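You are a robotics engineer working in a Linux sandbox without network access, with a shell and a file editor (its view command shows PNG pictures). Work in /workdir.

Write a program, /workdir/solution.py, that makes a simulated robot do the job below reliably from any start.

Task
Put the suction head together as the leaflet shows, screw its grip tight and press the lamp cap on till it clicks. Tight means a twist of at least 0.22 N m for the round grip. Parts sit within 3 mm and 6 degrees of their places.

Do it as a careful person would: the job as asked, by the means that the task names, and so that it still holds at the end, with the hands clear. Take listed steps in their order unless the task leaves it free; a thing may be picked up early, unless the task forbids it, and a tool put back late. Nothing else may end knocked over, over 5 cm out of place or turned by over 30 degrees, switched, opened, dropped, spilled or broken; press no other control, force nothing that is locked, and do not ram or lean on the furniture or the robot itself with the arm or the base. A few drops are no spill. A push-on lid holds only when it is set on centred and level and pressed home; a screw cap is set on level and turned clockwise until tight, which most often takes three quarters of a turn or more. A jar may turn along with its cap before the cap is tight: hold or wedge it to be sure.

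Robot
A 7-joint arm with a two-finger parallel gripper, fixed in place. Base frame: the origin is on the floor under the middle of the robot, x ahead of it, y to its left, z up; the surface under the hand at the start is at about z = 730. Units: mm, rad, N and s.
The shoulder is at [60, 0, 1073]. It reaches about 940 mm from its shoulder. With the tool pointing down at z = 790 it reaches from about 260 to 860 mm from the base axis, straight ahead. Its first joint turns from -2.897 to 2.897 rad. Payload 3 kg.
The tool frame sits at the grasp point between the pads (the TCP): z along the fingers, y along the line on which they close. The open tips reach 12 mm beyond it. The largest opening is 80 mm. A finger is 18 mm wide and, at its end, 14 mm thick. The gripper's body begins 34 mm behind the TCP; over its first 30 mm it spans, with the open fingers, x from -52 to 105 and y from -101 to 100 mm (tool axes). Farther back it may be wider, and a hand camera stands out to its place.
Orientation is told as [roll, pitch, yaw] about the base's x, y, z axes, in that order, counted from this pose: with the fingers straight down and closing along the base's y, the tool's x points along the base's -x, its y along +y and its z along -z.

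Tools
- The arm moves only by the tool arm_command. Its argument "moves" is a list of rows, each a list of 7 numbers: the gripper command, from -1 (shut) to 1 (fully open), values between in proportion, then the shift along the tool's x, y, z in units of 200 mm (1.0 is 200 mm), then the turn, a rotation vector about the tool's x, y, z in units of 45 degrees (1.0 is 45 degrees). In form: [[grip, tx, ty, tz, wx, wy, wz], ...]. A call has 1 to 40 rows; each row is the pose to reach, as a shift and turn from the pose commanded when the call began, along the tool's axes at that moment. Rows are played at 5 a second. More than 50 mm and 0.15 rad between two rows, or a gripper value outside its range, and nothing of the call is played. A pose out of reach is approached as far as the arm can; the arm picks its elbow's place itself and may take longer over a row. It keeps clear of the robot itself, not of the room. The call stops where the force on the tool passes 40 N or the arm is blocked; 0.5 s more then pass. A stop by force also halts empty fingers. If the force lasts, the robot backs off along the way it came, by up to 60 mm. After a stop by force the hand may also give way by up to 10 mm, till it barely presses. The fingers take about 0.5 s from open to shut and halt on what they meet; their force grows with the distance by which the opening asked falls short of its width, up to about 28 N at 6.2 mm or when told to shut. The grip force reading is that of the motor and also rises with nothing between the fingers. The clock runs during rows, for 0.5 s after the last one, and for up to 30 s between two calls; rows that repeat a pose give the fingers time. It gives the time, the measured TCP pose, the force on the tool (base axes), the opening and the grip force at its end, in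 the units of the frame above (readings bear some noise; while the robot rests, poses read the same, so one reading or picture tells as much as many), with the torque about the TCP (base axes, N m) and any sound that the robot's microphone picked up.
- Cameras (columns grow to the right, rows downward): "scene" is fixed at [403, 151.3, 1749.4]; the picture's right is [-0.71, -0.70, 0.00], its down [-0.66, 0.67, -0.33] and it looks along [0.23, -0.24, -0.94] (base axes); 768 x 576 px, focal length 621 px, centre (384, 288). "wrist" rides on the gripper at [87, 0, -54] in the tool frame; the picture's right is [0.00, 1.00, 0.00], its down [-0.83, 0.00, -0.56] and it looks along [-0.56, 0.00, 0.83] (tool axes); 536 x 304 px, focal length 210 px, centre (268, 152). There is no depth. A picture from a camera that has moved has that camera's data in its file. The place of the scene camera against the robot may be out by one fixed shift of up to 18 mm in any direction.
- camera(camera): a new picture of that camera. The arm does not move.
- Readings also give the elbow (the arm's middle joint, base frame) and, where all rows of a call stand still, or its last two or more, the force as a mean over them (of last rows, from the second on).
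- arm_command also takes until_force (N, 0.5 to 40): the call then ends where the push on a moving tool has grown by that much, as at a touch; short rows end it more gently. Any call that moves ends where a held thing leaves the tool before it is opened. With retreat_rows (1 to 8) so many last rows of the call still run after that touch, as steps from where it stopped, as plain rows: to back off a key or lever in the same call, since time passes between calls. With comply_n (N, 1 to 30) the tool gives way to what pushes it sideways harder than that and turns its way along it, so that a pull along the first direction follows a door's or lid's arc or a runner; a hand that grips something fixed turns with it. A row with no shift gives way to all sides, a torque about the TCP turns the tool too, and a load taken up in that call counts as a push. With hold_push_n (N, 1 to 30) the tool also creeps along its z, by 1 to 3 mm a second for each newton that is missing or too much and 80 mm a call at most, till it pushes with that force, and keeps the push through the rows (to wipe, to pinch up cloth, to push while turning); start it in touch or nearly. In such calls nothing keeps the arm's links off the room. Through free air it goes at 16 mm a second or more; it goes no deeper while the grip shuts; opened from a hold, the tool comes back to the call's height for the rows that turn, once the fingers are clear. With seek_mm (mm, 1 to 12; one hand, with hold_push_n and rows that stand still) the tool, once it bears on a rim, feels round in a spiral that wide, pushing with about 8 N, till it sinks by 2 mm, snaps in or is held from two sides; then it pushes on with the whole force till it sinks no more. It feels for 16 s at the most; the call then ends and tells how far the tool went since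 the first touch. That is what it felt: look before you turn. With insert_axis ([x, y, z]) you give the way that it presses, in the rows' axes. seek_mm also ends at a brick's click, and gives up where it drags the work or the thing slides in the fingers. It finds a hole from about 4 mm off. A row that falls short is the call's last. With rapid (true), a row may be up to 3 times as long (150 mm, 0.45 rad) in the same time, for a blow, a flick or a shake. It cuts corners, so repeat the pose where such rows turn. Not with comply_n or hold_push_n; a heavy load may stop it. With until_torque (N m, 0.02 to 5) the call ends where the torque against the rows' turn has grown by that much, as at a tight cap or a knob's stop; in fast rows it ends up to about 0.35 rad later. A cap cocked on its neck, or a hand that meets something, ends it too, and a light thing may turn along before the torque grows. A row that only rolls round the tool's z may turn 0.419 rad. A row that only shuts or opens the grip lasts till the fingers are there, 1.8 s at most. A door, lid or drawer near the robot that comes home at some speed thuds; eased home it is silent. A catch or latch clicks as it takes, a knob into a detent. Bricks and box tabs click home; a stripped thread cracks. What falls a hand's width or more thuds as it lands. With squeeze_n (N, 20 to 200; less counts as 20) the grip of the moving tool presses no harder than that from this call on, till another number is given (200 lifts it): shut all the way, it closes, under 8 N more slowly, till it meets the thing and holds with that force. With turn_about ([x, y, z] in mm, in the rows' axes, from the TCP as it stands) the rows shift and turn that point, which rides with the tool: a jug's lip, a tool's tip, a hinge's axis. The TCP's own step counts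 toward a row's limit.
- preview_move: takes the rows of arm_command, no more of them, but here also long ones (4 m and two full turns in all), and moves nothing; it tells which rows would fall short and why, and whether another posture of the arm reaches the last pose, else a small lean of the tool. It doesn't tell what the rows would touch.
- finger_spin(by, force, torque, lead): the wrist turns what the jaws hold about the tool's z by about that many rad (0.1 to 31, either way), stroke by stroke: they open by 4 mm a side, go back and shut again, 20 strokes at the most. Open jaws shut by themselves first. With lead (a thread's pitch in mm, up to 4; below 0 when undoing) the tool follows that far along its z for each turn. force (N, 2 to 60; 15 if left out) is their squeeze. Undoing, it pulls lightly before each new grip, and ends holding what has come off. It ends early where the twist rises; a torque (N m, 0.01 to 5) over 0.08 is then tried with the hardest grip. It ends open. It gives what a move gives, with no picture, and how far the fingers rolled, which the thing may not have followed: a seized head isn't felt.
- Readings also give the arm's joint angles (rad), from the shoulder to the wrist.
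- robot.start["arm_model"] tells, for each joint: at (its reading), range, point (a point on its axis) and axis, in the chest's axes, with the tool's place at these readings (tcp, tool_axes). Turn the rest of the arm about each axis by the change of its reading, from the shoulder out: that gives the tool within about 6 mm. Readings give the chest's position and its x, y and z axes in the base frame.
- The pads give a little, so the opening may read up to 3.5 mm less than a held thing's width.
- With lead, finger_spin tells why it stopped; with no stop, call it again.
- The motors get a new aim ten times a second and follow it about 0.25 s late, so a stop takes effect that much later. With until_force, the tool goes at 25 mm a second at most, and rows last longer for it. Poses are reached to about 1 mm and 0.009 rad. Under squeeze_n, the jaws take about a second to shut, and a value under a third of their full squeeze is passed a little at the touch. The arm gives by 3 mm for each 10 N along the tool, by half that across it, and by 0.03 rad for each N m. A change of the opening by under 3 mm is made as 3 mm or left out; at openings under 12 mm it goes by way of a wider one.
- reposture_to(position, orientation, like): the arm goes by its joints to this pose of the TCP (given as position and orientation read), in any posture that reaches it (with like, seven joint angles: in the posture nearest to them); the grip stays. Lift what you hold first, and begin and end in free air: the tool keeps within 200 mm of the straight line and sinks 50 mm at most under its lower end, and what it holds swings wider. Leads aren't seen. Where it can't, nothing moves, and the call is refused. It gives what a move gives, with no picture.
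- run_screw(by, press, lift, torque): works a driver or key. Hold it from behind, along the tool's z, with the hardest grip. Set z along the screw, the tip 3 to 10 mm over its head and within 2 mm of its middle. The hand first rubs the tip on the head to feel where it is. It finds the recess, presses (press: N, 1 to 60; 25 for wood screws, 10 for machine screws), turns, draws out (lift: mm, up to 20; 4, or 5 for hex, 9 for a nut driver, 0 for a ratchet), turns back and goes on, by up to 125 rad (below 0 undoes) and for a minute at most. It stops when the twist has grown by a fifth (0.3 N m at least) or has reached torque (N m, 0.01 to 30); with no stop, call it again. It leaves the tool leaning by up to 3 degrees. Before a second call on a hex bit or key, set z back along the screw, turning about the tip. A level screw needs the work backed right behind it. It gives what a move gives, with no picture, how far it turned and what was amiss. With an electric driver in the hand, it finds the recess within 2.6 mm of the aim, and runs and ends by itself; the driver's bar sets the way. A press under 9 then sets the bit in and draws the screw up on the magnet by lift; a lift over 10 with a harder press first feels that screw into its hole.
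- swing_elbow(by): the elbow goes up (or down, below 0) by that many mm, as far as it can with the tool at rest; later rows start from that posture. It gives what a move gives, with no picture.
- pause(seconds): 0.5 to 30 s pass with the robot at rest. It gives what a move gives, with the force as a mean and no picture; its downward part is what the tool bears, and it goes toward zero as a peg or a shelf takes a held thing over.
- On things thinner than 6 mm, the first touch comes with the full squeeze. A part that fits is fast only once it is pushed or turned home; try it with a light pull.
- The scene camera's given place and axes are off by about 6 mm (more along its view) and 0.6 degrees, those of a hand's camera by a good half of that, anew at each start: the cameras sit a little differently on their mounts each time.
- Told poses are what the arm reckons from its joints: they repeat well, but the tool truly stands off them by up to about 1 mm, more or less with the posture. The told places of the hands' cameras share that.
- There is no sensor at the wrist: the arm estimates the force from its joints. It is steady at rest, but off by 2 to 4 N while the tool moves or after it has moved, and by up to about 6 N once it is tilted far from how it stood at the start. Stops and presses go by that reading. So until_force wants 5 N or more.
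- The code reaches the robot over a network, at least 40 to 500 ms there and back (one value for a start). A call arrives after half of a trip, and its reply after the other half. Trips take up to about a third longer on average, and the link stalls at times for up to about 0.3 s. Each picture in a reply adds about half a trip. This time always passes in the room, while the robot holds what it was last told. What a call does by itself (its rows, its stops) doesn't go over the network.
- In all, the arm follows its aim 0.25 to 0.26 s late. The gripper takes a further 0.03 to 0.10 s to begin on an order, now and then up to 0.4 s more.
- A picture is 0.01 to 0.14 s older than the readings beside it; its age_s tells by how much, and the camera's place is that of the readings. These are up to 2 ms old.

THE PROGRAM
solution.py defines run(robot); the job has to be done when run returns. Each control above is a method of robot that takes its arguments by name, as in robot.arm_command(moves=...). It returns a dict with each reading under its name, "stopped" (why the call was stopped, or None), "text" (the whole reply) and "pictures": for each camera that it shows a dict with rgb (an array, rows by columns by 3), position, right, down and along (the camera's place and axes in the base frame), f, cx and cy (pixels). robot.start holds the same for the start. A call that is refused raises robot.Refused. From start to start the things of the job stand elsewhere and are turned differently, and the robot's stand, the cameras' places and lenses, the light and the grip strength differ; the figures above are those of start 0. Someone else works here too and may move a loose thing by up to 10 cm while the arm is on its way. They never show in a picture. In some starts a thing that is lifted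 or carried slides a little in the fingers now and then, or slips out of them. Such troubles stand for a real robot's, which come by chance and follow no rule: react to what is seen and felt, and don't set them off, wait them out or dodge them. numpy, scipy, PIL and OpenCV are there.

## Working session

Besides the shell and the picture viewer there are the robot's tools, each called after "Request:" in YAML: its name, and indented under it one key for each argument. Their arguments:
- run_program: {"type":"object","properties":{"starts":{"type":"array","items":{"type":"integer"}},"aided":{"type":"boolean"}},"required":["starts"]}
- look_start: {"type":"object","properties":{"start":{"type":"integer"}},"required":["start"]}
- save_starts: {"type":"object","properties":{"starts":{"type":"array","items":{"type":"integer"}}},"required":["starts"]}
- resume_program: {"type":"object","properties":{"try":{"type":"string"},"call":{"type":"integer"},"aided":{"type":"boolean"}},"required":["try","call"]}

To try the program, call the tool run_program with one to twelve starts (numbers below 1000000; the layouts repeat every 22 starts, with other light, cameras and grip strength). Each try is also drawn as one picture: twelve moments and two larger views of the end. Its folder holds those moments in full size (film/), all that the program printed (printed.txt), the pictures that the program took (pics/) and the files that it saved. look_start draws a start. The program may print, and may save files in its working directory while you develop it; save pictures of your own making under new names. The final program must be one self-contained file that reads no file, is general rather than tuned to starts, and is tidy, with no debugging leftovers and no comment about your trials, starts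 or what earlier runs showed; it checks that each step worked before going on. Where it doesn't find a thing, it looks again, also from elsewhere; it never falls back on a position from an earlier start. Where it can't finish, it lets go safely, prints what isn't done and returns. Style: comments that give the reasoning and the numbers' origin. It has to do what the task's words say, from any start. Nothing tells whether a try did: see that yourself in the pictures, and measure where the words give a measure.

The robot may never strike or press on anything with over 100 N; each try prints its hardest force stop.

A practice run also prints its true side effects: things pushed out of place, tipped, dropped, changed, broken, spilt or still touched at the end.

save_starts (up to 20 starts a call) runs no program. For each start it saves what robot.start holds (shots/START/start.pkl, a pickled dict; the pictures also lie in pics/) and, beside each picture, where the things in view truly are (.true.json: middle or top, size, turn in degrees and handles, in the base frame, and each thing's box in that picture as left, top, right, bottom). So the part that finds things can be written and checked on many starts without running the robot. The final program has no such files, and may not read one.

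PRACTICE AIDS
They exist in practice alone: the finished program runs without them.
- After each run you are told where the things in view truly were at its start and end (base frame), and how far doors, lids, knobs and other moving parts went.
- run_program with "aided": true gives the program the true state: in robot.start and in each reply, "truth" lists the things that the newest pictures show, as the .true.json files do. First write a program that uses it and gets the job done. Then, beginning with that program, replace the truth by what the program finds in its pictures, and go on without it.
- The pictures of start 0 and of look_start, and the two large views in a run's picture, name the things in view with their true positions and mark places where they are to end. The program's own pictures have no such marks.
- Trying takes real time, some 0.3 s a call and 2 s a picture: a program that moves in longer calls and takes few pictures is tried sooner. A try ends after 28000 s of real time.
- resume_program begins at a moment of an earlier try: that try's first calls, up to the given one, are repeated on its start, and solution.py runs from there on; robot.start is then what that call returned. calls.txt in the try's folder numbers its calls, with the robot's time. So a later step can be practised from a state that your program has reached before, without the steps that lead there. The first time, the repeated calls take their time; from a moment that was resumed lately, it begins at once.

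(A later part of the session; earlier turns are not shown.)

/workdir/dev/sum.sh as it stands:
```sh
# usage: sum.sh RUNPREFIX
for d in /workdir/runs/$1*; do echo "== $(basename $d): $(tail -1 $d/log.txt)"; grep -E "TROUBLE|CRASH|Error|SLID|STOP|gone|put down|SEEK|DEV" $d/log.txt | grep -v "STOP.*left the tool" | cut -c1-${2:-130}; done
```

Request:
run_program:
  starts: [0,4,7,9,35,18,20,24,38]

```text
start 0: the program ran to its end; ended at 319 s after 255 calls; force stops 0; side effects: none; picture: runs/018_start0/film.png
truly, at the start (base frame, mm): dust cup middle [535.0, 56.0, 759.0], turned 57.0 degrees; filter cartridge middle [681.0, 282.0, 765.0], turned 26.0 degrees; motor mount middle [584.0, 136.0, 752.0], turned 156.0 degrees; fan motor middle [812.0, 268.0, 766.0], turned 143.0 degrees; impeller middle [609.0, 329.0, 744.0], turned 69.0 degrees; battery cell middle [560.0, -88.0, 770.0], turned -90.0 degrees; battery cell middle [547.0, -213.0, 770.0], turned 21.0 degrees; battery cell middle [551.0, -363.0, 770.0], turned 33.0 degrees; battery cell middle [584.0, -321.0, 770.0], turned 39.0 degrees; battery cell middle [635.0, -443.0, 770.0], turned -173.0 degrees; contact bar middle [519.0, -265.0, 744.0], turned 176.0 degrees; end panel middle [752.0, 220.0, 780.0], turned -90.0 degrees; end panel middle [752.0, 160.0, 780.0], turned -90.0 degrees; head cover middle [765.0, -70.0, 775.0], turned -90.0 degrees; round grip middle [716.0, -300.0, 764.0], turned -122.0 degrees; lamp cap middle [507.0, -117.0, 744.0], turned 15.0 degrees
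truly, at the end (base frame, mm): filter cartridge middle [681.0, 282.0, 765.0], turned 26.0 degrees; fan motor middle [812.0, 268.0, 766.0], turned 143.0 degrees; impeller middle [609.0, 329.0, 744.0], turned 69.0 degrees; battery cell middle [560.0, -88.0, 770.0], turned -90.0 degrees; battery cell middle [547.0, -213.0, 770.0], turned 21.0 degrees; battery cell middle [551.0, -363.0, 770.0], turned 33.0 degrees; battery cell middle [584.0, -321.0, 770.0], turned 39.0 degrees; battery cell middle [635.0, -443.0, 770.0], turned -173.0 degrees; contact bar middle [565.0, 252.0, 744.0], turned 60.0 degrees; end panel middle [752.0, 220.0, 780.0], turned -90.0 degrees; end panel middle [637.0, 192.0, 742.0], turned 154.0 degrees; head cover middle [765.0, -70.0, 775.0], turned -90.0 degrees; round grip middle [716.0, -300.0, 764.0], turned -122.0 degrees; lamp cap middle [507.0, -117.0, 744.0], turned 15.0 degrees; suction head chassis middle [640.0, -50.0, 793.0], turned -90.0 degrees; suction head kit board middle [660.0, -50.0, 742.0], turned -90.0 degrees
Stopped: the panel cannot be reached. Not done: cell, cell, cell, cell, cell, bar, panel, panel

start 4: the program ran to its end; ended at 1237 s after 867 calls; force stops 0; side effects: none; picture: runs/018_start4/film.png
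truly, at the start (base frame, mm): dust cup middle [421.0, 395.0, 759.0], turned 68.0 degrees; filter cartridge middle [345.0, 666.0, 765.0], turned -31.0 degrees; motor mount middle [290.0, 643.0, 752.0], turned -45.0 degrees; fan motor middle [371.0, 718.0, 766.0], turned 79.0 degrees; impeller middle [318.0, 544.0, 744.0], turned 20.0 degrees; battery cell middle [503.0, 261.0, 763.0], turned -53.0 degrees; battery cell middle [725.0, 190.0, 770.0], turned -22.0 degrees; battery cell middle [714.0, 249.0, 770.0], turned -45.0 degrees; battery cell middle [704.0, 107.0, 770.0], turned -71.0 degrees; battery cell middle [814.0, 134.0, 770.0], turned -93.0 degrees; contact bar middle [593.0, 206.0, 744.0], turned -16.0 degrees; end panel middle [447.0, 687.0, 780.0], turned -45.0 degrees; end panel middle [489.0, 645.0, 780.0], turned -45.0 degrees; head cover middle [634.0, 528.0, 775.0], turned -30.0 degrees; round grip middle [781.0, 415.0, 764.0], turned 120.0 degrees; lamp cap middle [653.0, 247.0, 744.0], turned -2.0 degrees
truly, at the end (base frame, mm): dust cup middle [421.0, 395.0, 759.0], turned 68.0 degrees; filter cartridge middle [345.0, 666.0, 765.0], turned -31.0 degrees; motor mount middle [290.0, 643.0, 752.0], turned -45.0 degrees; fan motor middle [371.0, 718.0, 766.0], turned 79.0 degrees; impeller middle [318.0, 544.0, 744.0], turned 20.0 degrees; end panel middle [642.0, 334.0, 790.0], turned -45.0 degrees; end panel middle [475.0, 501.0, 790.0], turned -45.0 degrees; head cover middle [559.0, 418.0, 799.0], turned -45.0 degrees; round grip middle [781.0, 415.0, 764.0], turned 120.0 degrees; lamp cap middle [653.0, 247.0, 744.0], turned -2.0 degrees; suction head chassis middle [559.0, 417.0, 793.0], turned -45.0 degrees; suction head kit board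 middle [573.0, 431.0, 742.0], turned -45.0 degrees; suction head leaflet middle [838.0, 570.0, 863.0], turned -45.0 degrees

start 7: the program ran to its end; ended at 852 s after 514 calls; force stops 0; side effects: none; picture: runs/018_start7/film.png
truly, at the start (base frame, mm): dust cup middle [513.0, 166.0, 759.0], turned 130.0 degrees; filter cartridge middle [839.0, 272.0, 757.0], turned -22.0 degrees; motor mount middle [548.0, 378.0, 752.0], turned -58.0 degrees; fan motor middle [747.0, 356.0, 766.0], turned -34.0 degrees; impeller middle [519.0, 292.0, 744.0], turned -142.0 degrees; battery cell middle [553.0, -85.0, 770.0], turned -45.0 degrees; battery cell middle [536.0, -351.0, 770.0], turned -127.0 degrees; battery cell middle [622.0, -191.0, 770.0], turned -22.0 degrees; battery cell middle [660.0, -334.0, 770.0], turned -90.0 degrees; battery cell middle [550.0, -499.0, 763.0], turned -31.0 degrees; contact bar middle [513.0, -239.0, 744.0], turned 53.0 degrees; end panel middle [752.0, 270.0, 780.0], turned -90.0 degrees; end panel middle [752.0, 210.0, 780.0], turned -90.0 degrees; head cover middle [762.0, 13.0, 775.0], turned 93.0 degrees; round grip middle [765.0, -224.0, 764.0], turned 164.0 degrees; lamp cap middle [556.0, -134.0, 744.0], turned 127.0 degrees
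truly, at the end (base frame, mm): dust cup middle [557.0, 196.0, 759.0], turned 151.0 degrees; filter cartridge middle [839.0, 272.0, 757.0], turned -22.0 degrees; motor mount middle [412.0, -226.0, 744.0], turned 28.0 degrees; fan motor middle [747.0, 356.0, 766.0], turned -34.0 degrees; impeller middle [636.0, 343.0, 744.0], turned -164.0 degrees; battery cell middle [553.0, -85.0, 770.0], turned -45.0 degrees; battery cell middle [536.0, -351.0, 770.0], turned -127.0 degrees; battery cell middle [622.0, -191.0, 770.0], turned -22.0 degrees; battery cell middle [660.0, -334.0, 770.0], turned -90.0 degrees; battery cell middle [550.0, -499.0, 763.0], turned -31.0 degrees; contact bar middle [513.0, -239.0, 744.0], turned 53.0 degrees; end panel middle [752.0, 270.0, 780.0], turned -90.0 degrees; end panel middle [752.0, 210.0, 780.0], turned -90.0 degrees; head cover middle [762.0, 13.0, 775.0], turned 93.0 degrees; round grip middle [765.0, -224.0, 764.0], turned 164.0 degrees; lamp cap middle [617.0, 244.0, 744.0], turned -166.0 degrees
Stopped: it found no way there; nothing moved. Not done: mount, cup, motor, impeller, cover, cap

start 9: the program ran to its end; ended at 1121 s after 593 calls; force stops 0; side effects: none; picture: runs/018_start9/film.png
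truly, at the start (base frame, mm): dust cup middle [609.0, 301.0, 759.0], turned 61.0 degrees; filter cartridge middle [840.0, 176.0, 757.0], turned 27.0 degrees; motor mount middle [525.0, 158.0, 752.0], turned 25.0 degrees; fan motor middle [814.0, 268.0, 766.0], turned 129.0 degrees; impeller middle [515.0, 311.0, 744.0], turned -80.0 degrees; battery cell middle [636.0, -323.0, 770.0], turned 178.0 degrees; battery cell middle [509.0, -123.0, 770.0], turned -128.0 degrees; battery cell middle [518.0, -329.0, 770.0], turned 128.0 degrees; battery cell middle [556.0, -332.0, 770.0], turned -120.0 degrees; battery cell middle [542.0, -547.0, 763.0], turned 50.0 degrees; contact bar middle [565.0, -411.0, 744.0], turned -51.0 degrees; end panel middle [752.0, 220.0, 780.0], turned -90.0 degrees; end panel middle [752.0, 160.0, 780.0], turned -90.0 degrees; head cover middle [765.0, -70.0, 775.0], turned -90.0 degrees; round grip middle [778.0, -288.0, 764.0], turned 105.0 degrees; lamp cap middle [525.0, -276.0, 744.0], turned -139.0 degrees
truly, at the end (base frame, mm): motor mount middle [525.0, 158.0, 752.0], turned 25.0 degrees; fan motor middle [814.0, 268.0, 766.0], turned 129.0 degrees; impeller middle [515.0, 311.0, 744.0], turned -80.0 degrees; battery cell middle [636.0, -323.0, 770.0], turned 178.0 degrees; battery cell middle [509.0, -123.0, 770.0], turned -128.0 degrees; battery cell middle [518.0, -329.0, 770.0], turned 128.0 degrees; battery cell middle [556.0, -332.0, 770.0], turned -120.0 degrees; battery cell middle [542.0, -547.0, 763.0], turned 50.0 degrees; contact bar middle [565.0, -411.0, 744.0], turned -51.0 degrees; end panel middle [752.0, 220.0, 780.0], turned -90.0 degrees; end panel middle [752.0, 160.0, 780.0], turned -90.0 degrees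; head cover middle [641.0, -51.0, 799.0], turned -90.0 degrees; round grip middle [640.0, -37.0, 857.0], turned 152.0 degrees; lamp cap middle [525.0, -276.0, 744.0], turned -139.0 degrees; suction head chassis middle [640.0, -50.0, 793.0], turned -90.0 degrees; suction head kit board middle [660.0, -50.0, 742.0], turned -90.0 degrees
Stopped: the arm fell short. Not done: grip

start 35: the program ran to its end; ended at 402 s after 247 calls; force stops 0; side effects: none; picture: runs/018_start35/film.png
truly, at the start (base frame, mm): dust cup middle [519.0, 182.0, 759.0], turned -164.0 degrees; filter cartridge middle [704.0, 434.0, 765.0], turned 145.0 degrees; motor mount middle [529.0, 284.0, 752.0], turned -116.0 degrees; fan motor middle [788.0, 431.0, 766.0], turned -87.0 degrees; impeller middle [603.0, 408.0, 744.0], turned 6.0 degrees; battery cell middle [543.0, 8.0, 770.0], turned 92.0 degrees; battery cell middle [549.0, -79.0, 770.0], turned 177.0 degrees; battery cell middle [491.0, -54.0, 763.0], turned 35.0 degrees; battery cell middle [543.0, 52.0, 770.0], turned -50.0 degrees; battery cell middle [660.0, -282.0, 770.0], turned -90.0 degrees; contact bar middle [569.0, -145.0, 744.0], turned 169.0 degrees; end panel middle [752.0, 370.0, 780.0], turned -90.0 degrees; end panel middle [752.0, 310.0, 780.0], turned -90.0 degrees; head cover middle [770.0, 165.0, 775.0], turned 73.0 degrees; round grip middle [769.0, -113.0, 764.0], turned -168.0 degrees; lamp cap middle [635.0, -219.0, 744.0], turned 147.0 degrees
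truly, at the end (base frame, mm): dust cup middle [519.0, 182.0, 759.0], turned -164.0 degrees; filter cartridge middle [704.0, 434.0, 765.0], turned 145.0 degrees; motor mount middle [640.0, 141.0, 766.0], turned -98.0 degrees; fan motor middle [641.0, 141.0, 784.0], turned 173.0 degrees; impeller middle [603.0, 408.0, 744.0], turned 7.0 degrees; battery cell middle [543.0, 8.0, 770.0], turned 92.0 degrees; battery cell middle [549.0, -79.0, 770.0], turned 177.0 degrees; battery cell middle [491.0, -54.0, 763.0], turned 35.0 degrees; battery cell middle [543.0, 52.0, 770.0], turned -50.0 degrees; battery cell middle [660.0, -282.0, 770.0], turned -90.0 degrees; contact bar middle [569.0, -145.0, 744.0], turned 169.0 degrees; end panel middle [640.0, -18.0, 790.0], turned -91.0 degrees; end panel middle [640.0, 218.0, 790.0], turned -90.0 degrees; head cover middle [770.0, 165.0, 775.0], turned 73.0 degrees; round grip middle [769.0, -113.0, 764.0], turned -168.0 degrees; lamp cap middle [635.0, -219.0, 744.0], turned 148.0 degrees

start 18: the program ran to its end; ended at 602 s after 456 calls; force stops 0; side effects: none; picture: runs/018_start18/film.png
truly, at the start (base frame, mm): dust cup middle [589.0, 176.0, 759.0], turned -116.0 degrees; filter cartridge middle [741.0, 436.0, 765.0], turned -149.0 degrees; motor mount middle [589.0, 481.0, 752.0], turned -50.0 degrees; fan motor middle [849.0, 410.0, 766.0], turned 157.0 degrees; impeller middle [575.0, 245.0, 744.0], turned 45.0 degrees; battery cell middle [640.0, -229.0, 770.0], turned -17.0 degrees; battery cell middle [606.0, -187.0, 770.0], turned -144.0 degrees; battery cell middle [510.0, -101.0, 739.0], turned -90.0 degrees; battery cell middle [581.0, -242.0, 770.0], turned 133.0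 degrees; battery cell middle [675.0, -276.0, 770.0], turned 67.0 degrees; contact bar middle [645.0, -140.0, 744.0], turned -90.0 degrees; end panel middle [802.0, 370.0, 780.0], turned -90.0 degrees; end panel middle [802.0, 310.0, 780.0], turned -90.0 degrees; head cover middle [819.0, 136.0, 775.0], turned 82.0 degrees; round grip middle [849.0, -48.0, 764.0], turned -138.0 degrees; lamp cap middle [560.0, -35.0, 744.0], turned 56.0 degrees
truly, at the end (base frame, mm): dust cup middle [589.0, 176.0, 759.0], turned -116.0 degrees; filter cartridge middle [741.0, 436.0, 765.0], turned -149.0 degrees; motor mount middle [691.0, 141.0, 766.0], turned -31.0 degrees; fan motor middle [691.0, 141.0, 784.0], turned 51.0 degrees; impeller middle [575.0, 245.0, 744.0], turned 45.0 degrees; battery cell middle [640.0, -229.0, 770.0], turned -17.0 degrees; battery cell middle [606.0, -187.0, 770.0], turned -144.0 degrees; battery cell middle [510.0, -101.0, 739.0], turned -90.0 degrees; battery cell middle [581.0, -242.0, 770.0], turned 133.0 degrees; battery cell middle [675.0, -276.0, 770.0], turned 67.0 degrees; contact bar middle [645.0, -140.0, 744.0], turned -90.0 degrees; end panel middle [690.0, 218.0, 790.0], turned 90.0 degrees; end panel middle [690.0, -18.0, 790.0], turned 90.0 degrees; head cover middle [819.0, 136.0, 775.0], turned 82.0 degrees; round grip middle [849.0, -48.0, 764.0], turned -138.0 degrees; lamp cap middle [560.0, -35.0, 744.0], turned 56.0 degrees

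start 20: the program ran to its end; ended at 857 s after 634 calls; force stops 0; side effects: none; picture: runs/018_start20/film.png
truly, at the start (base frame, mm): dust cup middle [596.0, 236.0, 759.0], turned 112.0 degrees; filter cartridge middle [737.0, 366.0, 765.0], turned 144.0 degrees; motor mount middle [567.0, 383.0, 752.0], turned 153.0 degrees; fan motor middle [865.0, 372.0, 745.0], turned -93.0 degrees; impeller middle [494.0, 184.0, 743.0], turned -126.0 degrees; battery cell middle [503.0, -144.0, 770.0], turned 166.0 degrees; battery cell middle [542.0, -101.0, 770.0], turned 25.0 degrees; battery cell middle [535.0, -243.0, 770.0], turned -125.0 degrees; battery cell middle [536.0, -19.0, 770.0], turned -110.0 degrees; battery cell middle [626.0, -351.0, 770.0], turned 136.0 degrees; contact bar middle [594.0, -237.0, 744.0], turned -89.0 degrees; end panel middle [752.0, 320.0, 780.0], turned -90.0 degrees; end panel middle [752.0, 260.0, 780.0], turned -90.0 degrees; head cover middle [765.0, 30.0, 775.0], turned -90.0 degrees; round grip middle [696.0, -195.0, 764.0], turned -120.0 degrees; lamp cap middle [524.0, 15.0, 744.0], turned 11.0 degrees
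truly, at the end (base frame, mm): dust cup middle [596.0, 236.0, 759.0], turned 112.0 degrees; filter cartridge middle [559.0, 311.0, 765.0], turned 147.0 degrees; motor mount middle [640.0, 91.0, 766.0], turned 159.0 degrees; fan motor middle [640.0, 91.0, 784.0], turned -9.0 degrees; impeller middle [449.0, 144.0, 736.0], turned -135.0 degrees; battery cell middle [503.0, -144.0, 770.0], turned 166.0 degrees; battery cell middle [542.0, -101.0, 770.0], turned 25.0 degrees; battery cell middle [535.0, -243.0, 770.0], turned -125.0 degrees; battery cell middle [536.0, -19.0, 770.0], turned -110.0 degrees; battery cell middle [626.0, -351.0, 770.0], turned 136.0 degrees; contact bar middle [594.0, -237.0, 744.0], turned -89.0 degrees; end panel middle [378.0, -302.0, 772.0], turned 0.0 degrees; end panel middle [640.0, 168.0, 790.0], turned -90.0 degrees; head cover middle [765.0, 30.0, 775.0], turned -90.0 degrees; round grip middle [696.0, -195.0, 764.0], turned -120.0 degrees; lamp cap middle [524.0, 15.0, 744.0], turned 11.0 degrees
Stopped: it found no way there; nothing moved. Not done: panel

start 24: the program ran to its end; ended at 257 s after 147 calls; force stops 0; side effects: none; picture: runs/018_start24/film.png
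truly, at the start (base frame, mm): dust cup middle [607.0, 323.0, 759.0], turned 38.0 degrees; filter cartridge middle [817.0, 214.0, 765.0], turned -94.0 degrees; motor mount middle [523.0, 5.0, 752.0], turned -175.0 degrees; fan motor middle [682.0, 227.0, 766.0], turned -25.0 degrees; impeller middle [524.0, 210.0, 744.0], turned -5.0 degrees; battery cell middle [636.0, -234.0, 770.0], turned -172.0 degrees; battery cell middle [535.0, -181.0, 770.0], turned -45.0 degrees; battery cell middle [587.0, -403.0, 770.0], turned -180.0 degrees; battery cell middle [630.0, -384.0, 770.0], turned 134.0 degrees; battery cell middle [635.0, -455.0, 770.0], turned -2.0 degrees; contact bar middle [551.0, -274.0, 744.0], turned -45.0 degrees; end panel middle [752.0, 220.0, 780.0], turned -90.0 degrees; end panel middle [752.0, 160.0, 780.0], turned -90.0 degrees; head cover middle [795.0, -99.0, 775.0], turned 89.0 degrees; round grip middle [714.0, -240.0, 764.0], turned -10.0 degrees; lamp cap middle [492.0, -188.0, 736.0], turned -170.0 degrees
truly, at the end (base frame, mm): dust cup middle [607.0, 323.0, 759.0], turned 39.0 degrees; filter cartridge middle [817.0, 214.0, 765.0], turned -94.0 degrees; motor mount middle [523.0, 5.0, 752.0], turned -175.0 degrees; fan motor middle [682.0, 227.0, 766.0], turned -25.0 degrees; impeller middle [524.0, 210.0, 744.0], turned -5.0 degrees; battery cell middle [636.0, -234.0, 770.0], turned -172.0 degrees; battery cell middle [535.0, -181.0, 770.0], turned -45.0 degrees; battery cell middle [587.0, -403.0, 770.0], turned -180.0 degrees; battery cell middle [630.0, -384.0, 770.0], turned 135.0 degrees; battery cell middle [635.0, -455.0, 770.0], turned -2.0 degrees; contact bar middle [551.0, -274.0, 744.0], turned -45.0 degrees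; end panel middle [752.0, 220.0, 780.0], turned -90.0 degrees; end panel middle [752.0, 160.0, 780.0], turned -90.0 degrees; head cover middle [641.0, -50.0, 799.0], turned -90.0 degrees; round grip middle [714.0, -240.0, 764.0], turned -10.0 degrees; lamp cap middle [641.0, -125.0, 837.0], turned 15.0 degrees

start 38: the program ran to its end; ended at 693 s after 559 calls; force stops 0; side effects: none; picture: runs/018_start38/film.png
truly, at the start (base frame, mm): dust cup middle [545.0, 310.0, 759.0], turned 89.0 degrees; filter cartridge middle [808.0, 394.0, 765.0], turned 45.0 degrees; motor mount middle [513.0, 372.0, 752.0], turned 27.0 degrees; fan motor middle [671.0, 263.0, 766.0], turned 67.0 degrees; impeller middle [596.0, 374.0, 744.0], turned 82.0 degrees; battery cell middle [519.0, -263.0, 770.0], turned -45.0 degrees; battery cell middle [580.0, -123.0, 770.0], turned 42.0 degrees; battery cell middle [507.0, -181.0, 770.0], turned -35.0 degrees; battery cell middle [518.0, -309.0, 770.0], turned 30.0 degrees; battery cell middle [631.0, -403.0, 739.0], turned -180.0 degrees; contact bar middle [534.0, -19.0, 744.0], turned -79.0 degrees; end panel middle [752.0, 320.0, 780.0], turned -90.0 degrees; end panel middle [752.0, 260.0, 780.0], turned -90.0 degrees; head cover middle [765.0, 30.0, 775.0], turned -90.0 degrees; round grip middle [733.0, -181.0, 764.0], turned 56.0 degrees; lamp cap middle [560.0, -247.0, 744.0], turned 7.0 degrees
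truly, at the end (base frame, mm): dust cup middle [545.0, 310.0, 759.0], turned 89.0 degrees; filter cartridge middle [808.0, 394.0, 765.0], turned 45.0 degrees; motor mount middle [513.0, 372.0, 752.0], turned 27.0 degrees; fan motor middle [671.0, 263.0, 766.0], turned 67.0 degrees; impeller middle [596.0, 374.0, 744.0], turned 82.0 degrees; battery cell middle [640.0, 21.0, 784.0], turned -13.0 degrees; battery cell middle [640.0, -42.0, 784.0], turned 109.0 degrees; battery cell middle [640.0, 42.0, 784.0], turned 41.0 degrees; battery cell middle [640.0, 0.0, 784.0], turned -154.0 degrees; battery cell middle [640.0, -21.0, 784.0], turned -35.0 degrees; contact bar middle [641.0, -1.0, 817.0], turned -90.0 degrees; end panel middle [752.0, 320.0, 780.0], turned -90.0 degrees; end panel middle [752.0, 260.0, 780.0], turned -90.0 degrees; head cover middle [765.0, 30.0, 775.0], turned -90.0 degrees; round grip middle [733.0, -181.0, 764.0], turned 56.0 degrees; lamp cap middle [615.0, -213.0, 744.0], turned -3.0 degrees
```

```bash
cd /workdir && cat > dev/lg.sh <<'E'
# usage: lg.sh RUN from to [width]
awk -v a=$2 -v b=$3 '$1>=a && $1<=b' /workdir/runs/$1/log.txt | grep -v -E " inspect | chassis | marks | call |touched down|  width| held " | cut -c1-${4:-140}
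E
sh dev/lg.sh 018_start0 85 400; echo; sh dev/sum.sh 018_start4 100; sh dev/sum.sh 018_start35 100;  sh dev/sum.sh 018_start18 100; sh dev/sum.sh 018_start38 100
```

```text
95  put down bar@[578.5,229.9,744.9]/0 yaw 60.00 tilt 0.06
118   find  bar@[576.4,229.8,745.5]/0 5223.02 0.84
118  grasp bar@[576.4,229.8,745.5]/0 pitch 45 at [-2.8,0.0,20.3] w 27 45 yaw 60 tilt 45 gap 3.63 strain 0.30
125   before grip [0.58,1.05,0.29] 0.93
135  put down bar@[578.5,229.9,794.3]/90 yaw 150.00 tilt 45.19
165   find  bar@[575.8,229.5,794.4]/90 3211.04 0.60
165   find aloft bar@[577.1,230.3,794.5]/90 3016.20 0.74
165   unwind [-0.25,0.6,0.64,1.83,-0.21,1.04,-2.33]
175  grasp bar@[577.1,230.3,794.5]/90 pitch 135 at [-4.9,0.0,0.6] w 27 45 yaw 152 tilt 45 gap 15 strain 0.93
183   before grip [-0.94,0.34,0.05] 0.76
193  put down bar@[578.5,229.9,761.3]/162 yaw 60.00 tilt 27.29
205   unwind [-0.22,0.58,0.65,2.33,0.58,-0.03,-1.36]
219   find  bar@[578.1,226.7,744.7]/180 5085.47 0.72
219 DEV LAY panel flat
231   find  panel@[751.9,160.4,780.9]/0 4419.44 0.74
231  grasp panel@[751.9,160.4,780.9]/0 pitch 8 at [0.0,0.0,74.1] w 58 76 yaw 91 tilt 8 gap 15 strain 0.26
236   before grip [0.15,0.44,-0.18] 0.78
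246  put down panel@[638.7,190.2,764.2]/58 yaw 150.00 tilt 49.94
270   find  panel@[636.4,192.1,742.8]/90 6683.27 0.83
270 DEV LAY bar drag
280   find  bar@[577.8,226.8,744.8]/180 4870.39 0.70
280  drag bar@[577.8,226.8,744.8]/180 [-15.0,25.98,0.0] yaw 60.00 tilt 0.00
289   dragged [-13.06,25.65,-0.66] [1.3,-1.8,7.8]
302   find  bar@[564.9,252.3,745.0]/180 4952.45 0.73
302 DEV LAY panel drag
314   find  panel@[751.7,220.5,780.7]/0 4784.68 0.75
319 END real 453.42 todo 8

== 018_start4: 1237 END real 1909.43 todo 0
52 DEV LAY bar side
100  put down bar@[375.1,459.7,794.4]/88 yaw 240.00 tilt 42.52
168  put down bar@[559.0,275.8,751.5]/90 yaw -60.00 tilt 44.77
205 DEV LAY cover under
240  put down cover@[403.3,572.8,853.4]/85 yaw 120.00 tilt 47.58
304 DEV TROUBLE the jaws closed to 71 mm on the cover
559  put down cell@[700.4,191.0,749.8]/95 yaw 120.00 tilt 39.95
620  put down cell@[700.4,191.0,770.8]/0 yaw 60.00 tilt 44.91
728  put down bar@[700.4,191.0,794.2]/90 yaw 60.00 tilt 44.80
784 TROUBLE bar the arm fell short
795  put down bar@[700.4,191.0,752.0]/8 yaw -90.00 tilt 37.30
919  put down panel@[700.4,191.0,780.7]/0 yaw 60.00 tilt 0.24
1021 TROUBLE panel the arm fell short
1023 TROUBLE panel the arm fell short
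1025 TROUBLE panel the arm fell short
1028 TROUBLE panel the arm fell short
1032  put down panel@[700.4,191.0,780.7]/0 yaw 60.00 tilt 7.34
1146  put down cover@[799.4,318.3,790.1]/8 yaw 150.00 tilt 37.50
== 018_start35: 402 END real 543.22 todo 0
203  put down panel@[558.7,-219.8,779.7]/0 yaw 0.00 tilt 0.18
== 018_start18: 602 END real 825.87 todo 0
166  put down panel@[650.3,360.2,779.9]/0 yaw 60.00 tilt 7.52
223  put down panel@[590.1,-79.8,779.9]/0 yaw 30.00 tilt 30.43
263    STOP the forearm leant on something,up to 45 N | hardest press of base,trunk or arm so far: 4
263 TROUBLE motor the hand touched something on its way down to the motor
317  put down motor@[590.1,0.2,764.9]/0 yaw 60.00 tilt 37.46
467  put down panel@[650.3,360.2,741.1]/90 yaw -30.00 tilt 0.04
524  put down panel@[650.3,360.2,779.9]/0 yaw 150.00 tilt 45.16
== 018_start38: 692 END real 935.83 todo 0
168   gone cap@[560.4,-246.3,743.6]/0 0.02
181 TROUBLE cell stopped in row 5: the held thing left the tool; the commanded pose is 
259  put down cell@[580.5,-289.8,770.0]/0 yaw 30.00 tilt 37.52
363   held [-0.2,-0.06,0.01]r[0.0,-0.0,-0.0] 0.23 slid [-2.72,0.0,5.52]r[0.0,-4.7,0.0] 0.52 -0.01 SL
366   held [0.33,-0.02,-0.01]r[0.0,0.0,-0.0] 0.45 slid [1.38,0.0,-2.16]r[-0.0,1.6,0.0] 0.56 -0.03 SL
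366  put down cell@[580.5,-289.8,746.2]/90 yaw 0.00 tilt 3.27
417  put down cell@[580.5,-289.8,770.6]/5 yaw 30.00 tilt 47.30
541 TROUBLE bar stopped in row 4: the held thing left the tool; the commanded pose is 
615  put down bar@[560.4,-149.8,744.0]/0 yaw 120.00 tilt 0.11
665   held [-0.12,-0.02,0.03]r[0.0,0.0,-0.0] 0.40 slid [-0.12,0.0,3.07]r[-0.0,-0.1,-0.0] 0.74 -0.04 
```

```bash
cd /workdir && echo 4; sh dev/lg.sh 018_start4 205 330; sh dev/lg.sh 018_start4 750 800;  sh dev/lg.sh 018_start4 890 1035; echo 9; sh dev/sum.sh 018_start9 110; sh dev/lg.sh 018_start9 1000 1125 | tail -30
```

```text
4
205   find  bar@[559.2,276.7,752.2]/90 3452.11 0.71
205 DEV LAY cover under
218   find  cover@[634.6,528.5,776.5]/0 19045.00 0.87
218  grasp cover@[634.6,528.5,776.5]/0 pitch 38 at [0.0,0.0,68.5] w 58 76 yaw 150 tilt 38 gap 15 strain 0.68
227   before grip [-0.3,-0.16,-0.19] 0.86
240  put down cover@[403.3,572.8,853.4]/85 yaw 120.00 tilt 47.58
256   unwind [0.02,0.51,0.92,1.98,0.65,0.67,-1.76]
276   find  cover@[409.0,572.2,850.7]/90 11109.46 0.40
276   find aloft cover@[397.1,583.7,872.4]/90 11848.85 0.50
276   unwind [-0.17,0.87,1.26,1.79,-0.67,1.04,-0.99]
289  grasp cover@[409.0,572.2,850.7]/90 pitch 135 at [-95.4,0.0,7.2] w 58 76 yaw 40 tilt 45 gap 15 strain 0.97
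296   before grip [-0.26,0.49,0.27] 0.52
304 DEV TROUBLE the jaws closed to 71 mm on the cover
308   unwind [0.02,0.32,1.03,2.13,-1.53,0.43,1.57]
314 STEP cell 8.00 
326   find  cell@[503.4,260.9,763.1]/0 2119.10 0.72
326  grasp cell@[503.4,260.9,763.1]/0 pitch 15 at [0.0,0.0,55.7] w 18 36 yaw 50 tilt 15 gap 15 strain 0.97
761   find  bar@[699.5,191.8,794.6]/90 4270.32 0.88
761  grasp bar@[699.5,191.8,794.6]/90 pitch 45 at [4.9,0.0,10.4] w 27 45 yaw 151 tilt 45 gap 14.11 strain 0.98
770   before grip [0.32,-0.59,0.17] 0.95
784 TROUBLE bar the arm fell short
784 STEP bar 50.00 shaken
787   unwind [-0.06,1.16,0.69,0.48,-0.02,2.15,-2.2]
795  put down bar@[700.4,191.0,752.0]/8 yaw -90.00 tilt 37.30
896   before grip [0.65,0.37,0.13] 0.73
908   unwind [0.7,0.99,0.71,0.74,-0.58,1.56,-2.78]
919  put down panel@[700.4,191.0,780.7]/0 yaw 60.00 tilt 0.24
942   find  panel@[699.9,191.6,780.9]/0 5672.99 0.76
942  grasp panel@[699.9,191.6,780.9]/0 pitch 0 at [0.0,0.0,74.1] w 58 76 yaw -30 tilt 0 gap 15 strain 0.58
950   before grip [0.51,-0.39,-0.5] 0.82
962  seating yaw 134.97 short 0 gap 7.82
980   lowered left -0.11 off [-0.84,0.06] [-1.3,-0.3,-0.1] 
984   seated [-0.74,0.82,-0.25] 0.58 0.87
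984 STEP panel 118.00 
1003   find  panel@[447.2,687.3,780.9]/0 4803.13 0.78
1003  grasp panel@[447.2,687.3,780.9]/0 pitch 8 at [0.0,0.0,71.5] w 58 76 yaw 135 tilt 8 gap 4.23 strain 0.96
1009   before grip [-0.31,0.58,-0.25] 0.81
1021 TROUBLE panel the arm fell short
1021 STEP panel 118.00 shaken
1023 TROUBLE panel the arm fell short
1023 STEP panel 118.00 shaken
1025 TROUBLE panel the arm fell short
1025 STEP panel 118.00 shaken
1028 TROUBLE panel the arm fell short
1028 STEP panel 118.00 shaken
1032    preview would fall short: row 3,4,5,6,7,8,9,10,11,12 (row 3: joint 4 at its end (1 is at the shoulder); short by 59.0 mm and 0.087 r
1032    preview would fall short: row 3,4,5,6,7,8,9,10 (row 3: joint 4 at its end (1 is at the shoulder); short by 109.0 mm and 0.052 rad; a
1032    preview would fall short: row 3,4,5,6,7,8,9,10 (row 3: joint 4 at its end (1 is at the shoulder); short by 110.0 mm and 0.052 rad; a
1032    preview would fall short: row 3,4,5,6,7,8,9,10,11,12 (row 3: joint 4 at its end (1 is at the shoulder); short by 65.0 mm and 0.105 r
1032    preview would fall short: row 3,4,5,6,7,8,9,10,11,12,13,14,15,16 (row 3: joint 4 at its end (1 is at the shoulder); short by 28.0 mm
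1032    preview would fall short: row 3,4,5,6,7,8,9,10,11,12,13,14,15,16 (row 3: joint 4 at its end (1 is at the shoulder); short by 9.0 mm 
1032    preview would fall short: row 3,4,5,6,7,8,9,10,11,12 (row 3: joint 4 at its end (1 is at the shoulder); short by 71.0 mm and 0.087 r
1032  put down panel@[700.4,191.0,780.7]/0 yaw 60.00 tilt 7.34
9
== 018_start9: 1121 END real 1471.81 todo 1
120 DEV LAY grip flat
174  put down grip@[558.8,229.8,757.7]/90 yaw -30.00 tilt 44.99
210 DEV LAY filter flat
266  put down filter@[540.6,-190.3,757.0]/83 yaw 60.00 tilt 29.90
306 DEV LAY cover side
348  put down cover@[639.0,170.1,851.0]/88 yaw 60.00 tilt 49.67
523 DEV TROUBLE no cover is to be found
543 DEV LAY grip drag
721  put down filter@[540.6,-190.3,766.5]/8 yaw 30.00 tilt 45.04
921  put down grip@[618.7,250.0,763.2]/0 yaw 120.00 tilt 37.47
1084 TROUBLE grip the arm fell short
1090 TROUBLE grip the arm fell short
1096 TROUBLE grip the arm fell short
1102 TROUBLE grip the arm fell short
1108 TROUBLE grip the arm fell short
1114 TROUBLE grip the arm fell short
1001   lowered left 4.74 off [-0.27,-0.55] [1.0,1.0,3.1] 
1006   seated [-0.01,0.47,4.49] 0.34 0.72
1075   spin mean force: [1.18,2.24,2.83] | fingers rolled: 18.85 | strokes: 7 [-0.22,0.16,0.01] sunk 3.96
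1080   seated [0.33,0.14,0.88] 0.32 0.76
1084 TROUBLE grip the arm fell short
1084 STEP grip -12.80 shaken
1089   unwind [1.14,1.69,-1.73,1.98,1.62,1.77,2.07]
1090 TROUBLE grip the arm fell short
1090 STEP grip -12.80 shaken
1095   unwind [1.13,1.69,-1.73,1.98,1.62,1.77,2.07]
1096 TROUBLE grip the arm fell short
1096 STEP grip -12.80 shaken
1101   unwind [1.13,1.69,-1.73,1.98,1.62,1.77,2.07]
1102 TROUBLE grip the arm fell short
1102 STEP grip -12.80 shaken
1106   unwind [1.13,1.69,-1.73,1.98,1.62,1.77,2.07]
1108 TROUBLE grip the arm fell short
1108 STEP grip -12.80 shaken
1112   unwind [1.13,1.69,-1.73,1.98,1.62,1.77,2.07]
1114 TROUBLE grip the arm fell short
1118   unwind [1.13,1.69,-1.73,1.98,1.62,1.77,2.07]
1121 END real 1471.81 todo 1
```

```bash
cd /workdir && echo 7; sh dev/lg.sh 018_start7 40 900 | grep -v "before grip" | cut -c1-120; echo 20;  sh dev/lg.sh 018_start20 130 900 | grep -v -E "before grip|seat|lowered" | cut -c1-120
```

```text
7
62 leaflet [109.32,205.74,-8.0]r[-0.0,0.0,0.9] 0.57
62   find  cover@[762.1,13.9,775.7]/0 48165.13 0.59
62   find  panel@[751.6,211.1,779.8]/0 8578.46 0.60
62   find  panel@[750.9,271.3,779.6]/0 4314.07 0.66
62   find  cup@[512.1,166.1,758.6]/0 4546.29 0.69
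62   find  mount@[547.5,378.9,751.9]/0 1647.19 0.60
62   find  impeller@[519.2,292.5,744.7]/0 1757.64 0.63
62   find  bar@[514.5,-239.7,744.5]/0 3779.11 0.68
62   find  cell@[553.6,-85.1,770.7]/0 1951.39 0.65
62   find  cell@[623.0,-191.4,770.5]/0 1839.75 0.57
62   find  cell@[537.6,-351.2,770.4]/0 1042.51 0.58
62   find  cell@[661.6,-333.6,770.2]/180 967.34 0.67
62   find  cell@[551.5,-498.9,762.0]/0 230.15 0.71
62   find  cap@[556.6,-134.3,743.9]/0 708.27 0.74
62   find  grip@[766.4,-222.7,763.3]/0 2784.03 0.64
62   find  filter@[838.3,273.1,757.0]/0 1016.50 0.69
62   find  motor@[746.1,357.1,765.5]/0 755.12 0.56
62 DEV LAY cap under
94   find  cap@[556.8,-133.9,744.4]/0 727.54 0.79
94  grasp cap@[556.8,-133.9,744.4]/0 pitch 30 at [5.1,1.4,16.6] w 16 34 yaw 27 tilt 30 gap 8.48 strain 0.95
115    preview would fall short: row 8,9,10,11 (row 8: joint 6,7 at its end (1 is at the shoulder); short by 65.0 mm and
115  put down cap@[638.2,320.3,746.9]/78 yaw 120.00 tilt 47.61
141   unwind [1.31,1.1,-0.76,1.6,-0.17,0.87,-1.15]
168   find  cap@[638.7,320.9,745.5]/90 632.46 0.62
168   unwind [1.35,0.84,-0.81,1.79,0.47,0.76,1.26]
179  grasp cap@[638.7,320.9,745.5]/90 pitch 105 at [-8.7,0.0,1.2] w 16 34 yaw 121 tilt 15 gap 5.93 strain 0.43
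202  put down cap@[618.7,240.2,747.0]/155 yaw 120.00 tilt 50.00
218   unwind [1.16,0.87,-0.61,1.88,-0.6,0.76,-0.9]
239   find  cap@[617.3,243.5,744.4]/0 729.72 0.80
239  grasp cap@[617.3,243.5,744.4]/0 pitch 53 at [2.7,1.6,15.9] w 16 34 yaw 105 tilt 53 gap 8.24 strain 0.52
261  put down cap@[618.7,240.2,747.3]/72 yaw 0.00 tilt 20.06
307   find  cap@[611.3,238.0,745.5]/90 641.59 0.62
307  grasp cap@[611.3,238.0,745.5]/90 pitch 112 at [-8.3,0.0,2.1] w 16 34 yaw 0 tilt 23 gap 7.29 strain 0.94
327  put down cap@[618.7,240.2,746.6]/160 yaw 120.00 tilt 47.60
360   find  cap@[617.4,244.0,745.0]/180 724.76 0.72
360 DEV LAY impeller under
375   find  impeller@[519.3,292.4,744.8]/0 2831.00 0.79
375  grasp impeller@[519.3,292.4,744.8]/0 pitch 53 at [2.7,1.6,17.9] w 40 58 yaw -66 tilt 53 gap 3.91 strain 0.69
398  put down impeller@[638.1,340.3,758.7]/80 yaw 30.00 tilt 27.15
437   find  impeller@[634.4,338.6,758.5]/90 3254.03 0.65
437  grasp impeller@[634.4,338.6,758.5]/90 pitch 98 at [-10.4,0.0,8.1] w 40 58 yaw 211 tilt 7 gap 7.27 strain 0.86
464  put down impeller@[638.1,340.3,754.5]/145 yaw 120.00 tilt 47.80
497   find  impeller@[636.5,343.4,745.2]/180 3449.58 0.85
497 DEV LAY mount under
511   find  mount@[548.5,378.6,751.9]/0 4246.27 0.84
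511  grasp mount@[548.5,378.6,751.9]/0 pitch 53 at [-3.0,-1.1,20.9] w 38 56 yaw 76 tilt 53 gap 11.64 strain 0.92
534  put down mount@[581.8,-280.0,758.7]/80 yaw 30.00 tilt 27.39
568   find  mount@[578.4,-282.3,756.9]/90 4024.30 0.72
568  grasp mount@[578.4,-282.3,756.9]/90 pitch 105 at [-8.4,-2.2,16.2] w 38 56 yaw -151 tilt 21 gap 11.00 strain 0.96
597  put down mount@[558.4,279.9,758.5]/155 yaw 90.00 tilt 49.92
632   find  mount@[557.5,290.3,752.8]/180 4109.81 0.85
632 DEV LAY cup flat
647   find  cup@[513.3,166.4,759.0]/0 5186.09 0.77
647  grasp cup@[513.3,166.4,759.0]/0 pitch 53 at [-1.6,-2.7,32.9] w 42 60 yaw 50 tilt 53 gap 15 strain 0.20
670  put down cup@[558.9,199.9,762.1]/80 yaw 60.00 tilt 27.51
705   find  cup@[558.1,197.3,759.3]/90 5845.23 0.67
705 STEP mount -41.00 
720   find  mount@[557.4,290.3,752.9]/180 4189.72 0.87
720  grasp mount@[557.4,290.3,752.9]/180 pitch 128 at [3.1,0.8,12.1] w 38 56 yaw 74 tilt 52 gap 12.63 strain 0.52
742   unwind [1.15,0.93,-0.62,1.41,-0.07,1.66,-0.71]
750  put down mount@[581.8,-280.0,758.9]/100 yaw 30.00 tilt 27.68
779   find  mount@[579.5,-281.0,757.3]/90 4070.05 0.68
779  grasp mount@[579.5,-281.0,757.3]/90 pitch 60 at [-8.8,2.4,23.8] w 38 56 yaw 28 tilt 33 gap 6.13 strain 0.44
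804   unwind [0.54,0.75,-0.97,1.96,0.05,0.87,-0.84]
808 TROUBLE mount it found no way there; nothing moved
808 STEP mount -41.00 shaken
811   unwind [1.64,0.49,-2.26,2.36,0.41,1.14,-0.87]
812 TROUBLE mount it found no way there; nothing moved
812 STEP mount -41.00 shaken
815   unwind [1.64,0.49,-2.26,2.36,0.41,1.14,-0.87]
816 TROUBLE mount it found no way there; nothing moved
816 STEP mount -41.00 shaken
819   unwind [1.64,0.49,-2.26,2.36,0.41,1.14,-0.87]
820 TROUBLE mount it found no way there; nothing moved
820 STEP mount -41.00 shaken
823   unwind [1.64,0.49,-2.26,2.36,0.41,1.14,-0.87]
824 TROUBLE mount it found no way there; nothing moved
824 STEP mount -41.00 shaken
828   unwind [1.64,0.49,-2.26,2.36,0.41,1.14,-0.87]
829 TROUBLE mount it found no way there; nothing moved
832   unwind [1.64,0.49,-2.26,2.36,0.41,1.14,-0.87]
852 END real 1182.81 todo 6
20
133   find  motor@[863.6,372.3,745.4]/90 1209.19 0.57
133   find aloft motor@[863.2,372.3,745.4]/88 1169.55 0.56
133  blockers motor@[863.6,372.3,745.4]/90 panel@[751.3,320.8,780.7]/0 filter@[736.6,366.8,765.4]/0
151   find  panel@[751.4,320.7,780.4]/0 4694.72 0.76
151  grasp panel@[751.4,320.7,780.4]/0 pitch 0 at [0.0,0.0,74.1] w 58 76 yaw 90 tilt 0 gap 15 strain 0.66
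167  put down panel@[599.3,370.6,780.6]/0 yaw 60.00 tilt 0.08
185   find  motor@[863.5,372.1,745.2]/90 1172.28 0.52
185   find aloft motor@[863.6,372.1,745.0]/87 1164.74 0.56
185  blockers motor@[863.5,372.1,745.2]/90 filter@[736.6,366.8,765.4]/0
202   find  filter@[736.9,366.4,765.4]/0 4270.37 0.82
202  grasp filter@[736.9,366.4,765.4]/0 pitch 0 at [0.0,0.0,51.5] w 35 53 yaw 57 tilt 0 gap 15 strain 0.75
224  put down filter@[559.5,310.5,765.6]/0 yaw 60.00 tilt 0.57
243   find  motor@[863.6,372.0,745.4]/90 1384.14 0.58
243   find aloft motor@[863.5,371.9,745.1]/87 1341.94 0.58
243  grasp motor@[863.6,372.0,745.4]/90 pitch 128 at [-3.2,0.0,6.1] w 30 48 yaw 177 tilt 38 gap 10.10 strain 1.00
258    STOP the forearm leant on something,up to 46 N | hardest press of base,trunk or arm so far: 45 N | stops so far: 
259    STOP the forearm leant on something,up to 54 N | hardest press of base,trunk or arm so far: 53 N | stops so far: 
259 TROUBLE motor the hand touched something on its way down to the motor
259 STEP motor -41.00 shaken
278 STEP motor -41.00 
288   find  motor@[863.6,372.2,745.2]/90 1263.20 0.57
288   find aloft motor@[863.4,372.2,745.0]/88 1235.40 0.53
288  grasp motor@[863.6,372.2,745.2]/90 pitch 128 at [-3.2,0.0,6.1] w 30 48 yaw 177 tilt 38 gap 9.86 strain 1.00
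310  put down motor@[740.9,-269.0,752.7]/90 yaw -120.00 tilt 37.69
376   find  motor@[742.3,-269.6,753.0]/90 1756.25 0.56
376   find aloft motor@[742.3,-269.7,752.9]/92 1533.56 0.59
376  grasp motor@[742.3,-269.6,753.0]/90 pitch 90 at [-10.5,0.0,24.5] w 30 48 yaw 61 tilt 0 gap 12.11 strain 0.46
398  put down motor@[539.9,150.4,752.7]/90 yaw 90.00 tilt 0.21
424   gone impeller@[494.7,184.4,743.0]/22 0.11
424   find  impeller@[449.3,143.9,736.1]/0 2174.80 0.69
424   find  motor@[535.2,149.5,752.9]/90 1388.32 0.58
424   find aloft motor@[535.1,149.5,752.9]/91 1398.89 0.59
424   unwind [-0.32,0.57,0.73,2.03,-0.57,1.01,-3.17]
437  grasp motor@[535.2,149.5,752.9]/90 pitch 45 at [-4.9,0.0,25.4] w 30 48 yaw 90 tilt 45 gap 4.95 strain 0.45
459  put down motor@[539.8,190.4,768.5]/15 yaw 60.00 tilt 29.06
488   find  motor@[537.1,186.3,765.2]/0 1644.10 0.51
488   find aloft motor@[537.1,186.2,765.0]/0 1339.27 0.51
488  grasp motor@[537.1,186.3,765.2]/0 pitch 8 at [0.0,0.0,40.5] w 30 48 yaw 52 tilt 7 gap 15 strain 0.52
522 STEP panel -118.00 
534   gone panel@[599.3,369.9,780.6]/0 0.17
534   find  panel@[751.6,260.6,780.0]/0 4996.64 0.70
534   find  panel@[621.3,410.1,741.6]/90 2158.04 0.79
534  grasp panel@[751.6,260.6,780.0]/0 pitch 0 at [0.0,0.0,74.1] w 58 76 yaw 90 tilt 0 gap 15 strain 0.46
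566 STEP panel 118.00 
578   find  panel@[622.0,409.8,742.7]/90 8404.64 0.81
578  grasp panel@[622.0,409.8,742.7]/90 pitch 90 at [-10.5,0.0,61.1] w 58 76 yaw 62 tilt 0 gap 12.08 strain 0.30
598  put down panel@[639.3,370.7,741.8]/90 yaw -30.00 tilt 0.08
625   find  panel@[639.6,370.6,742.7]/90 6912.98 0.89
625  grasp panel@[639.6,370.6,742.7]/90 pitch 45 at [-11.7,0.0,52.0] w 58 76 yaw -30 tilt 45 gap 3.82 strain 0.95
647  put down panel@[559.3,390.5,780.8]/3 yaw 180.00 tilt 42.41
674   find  panel@[515.4,390.4,742.4]/90 7448.48 0.79
688   find  panel@[515.5,390.3,742.3]/90 2547.73 0.82
688  grasp panel@[515.5,390.3,742.3]/90 pitch 90 at [-10.5,0.0,74.1] w 58 76 yaw 0 tilt 0 gap 6.60 strain 0.68
705  put down panel@[639.3,370.7,741.8]/90 yaw 150.00 tilt 0.26
737   find  panel@[640.5,371.4,742.4]/90 6901.73 0.83
737  grasp panel@[640.5,371.4,742.4]/90 pitch 45 at [-11.7,0.0,52.0] w 58 67 yaw -30 tilt 45 gap 3.39 strain 0.96
758  put down panel@[559.3,390.5,780.8]/3 yaw 180.00 tilt 42.40
774   unwind [0.17,1.12,0.64,1.07,-0.13,1.68,-2.44]
796   find  panel@[561.9,390.4,779.9]/0 7441.07 0.78
796  grasp panel@[561.9,390.4,779.9]/0 pitch 0 at [0.0,0.0,74.1] w 58 76 yaw 0 tilt 0 gap 11.18 strain 0.52
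818   unwind [1.46,0.64,-0.92,1.82,0.6,1.0,0.29]
823 TROUBLE panel it found no way there; nothing moved
823 STEP panel 118.00 shaken
825   unwind [1.65,0.4,-2.45,2.42,0.29,1.06,-0.99]
826 TROUBLE panel it found no way there; nothing moved
826 STEP panel 118.00 shaken
828   unwind [1.65,0.4,-2.45,2.42,0.29,1.06,-0.99]
829 TROUBLE panel it found no way there; nothing moved
829 STEP panel 118.00 shaken
831   unwind [1.65,0.4,-2.45,2.42,0.29,1.06,-0.99]
832 TROUBLE panel it found no way there; nothing moved
832 STEP panel 118.00 shaken
834   unwind [1.65,0.4,-2.45,2.42,0.29,1.06,-0.99]
835 TROUBLE panel it found no way there; nothing moved
835 STEP panel 118.00 shaken
837   unwind [1.65,0.4,-2.45,2.42,0.29,1.06,-0.99]
838 TROUBLE panel it found no way there; nothing moved
840   unwind [1.65,0.4,-2.45,2.42,0.29,1.06,-0.99]
857 END real 1245.86 todo 1
```

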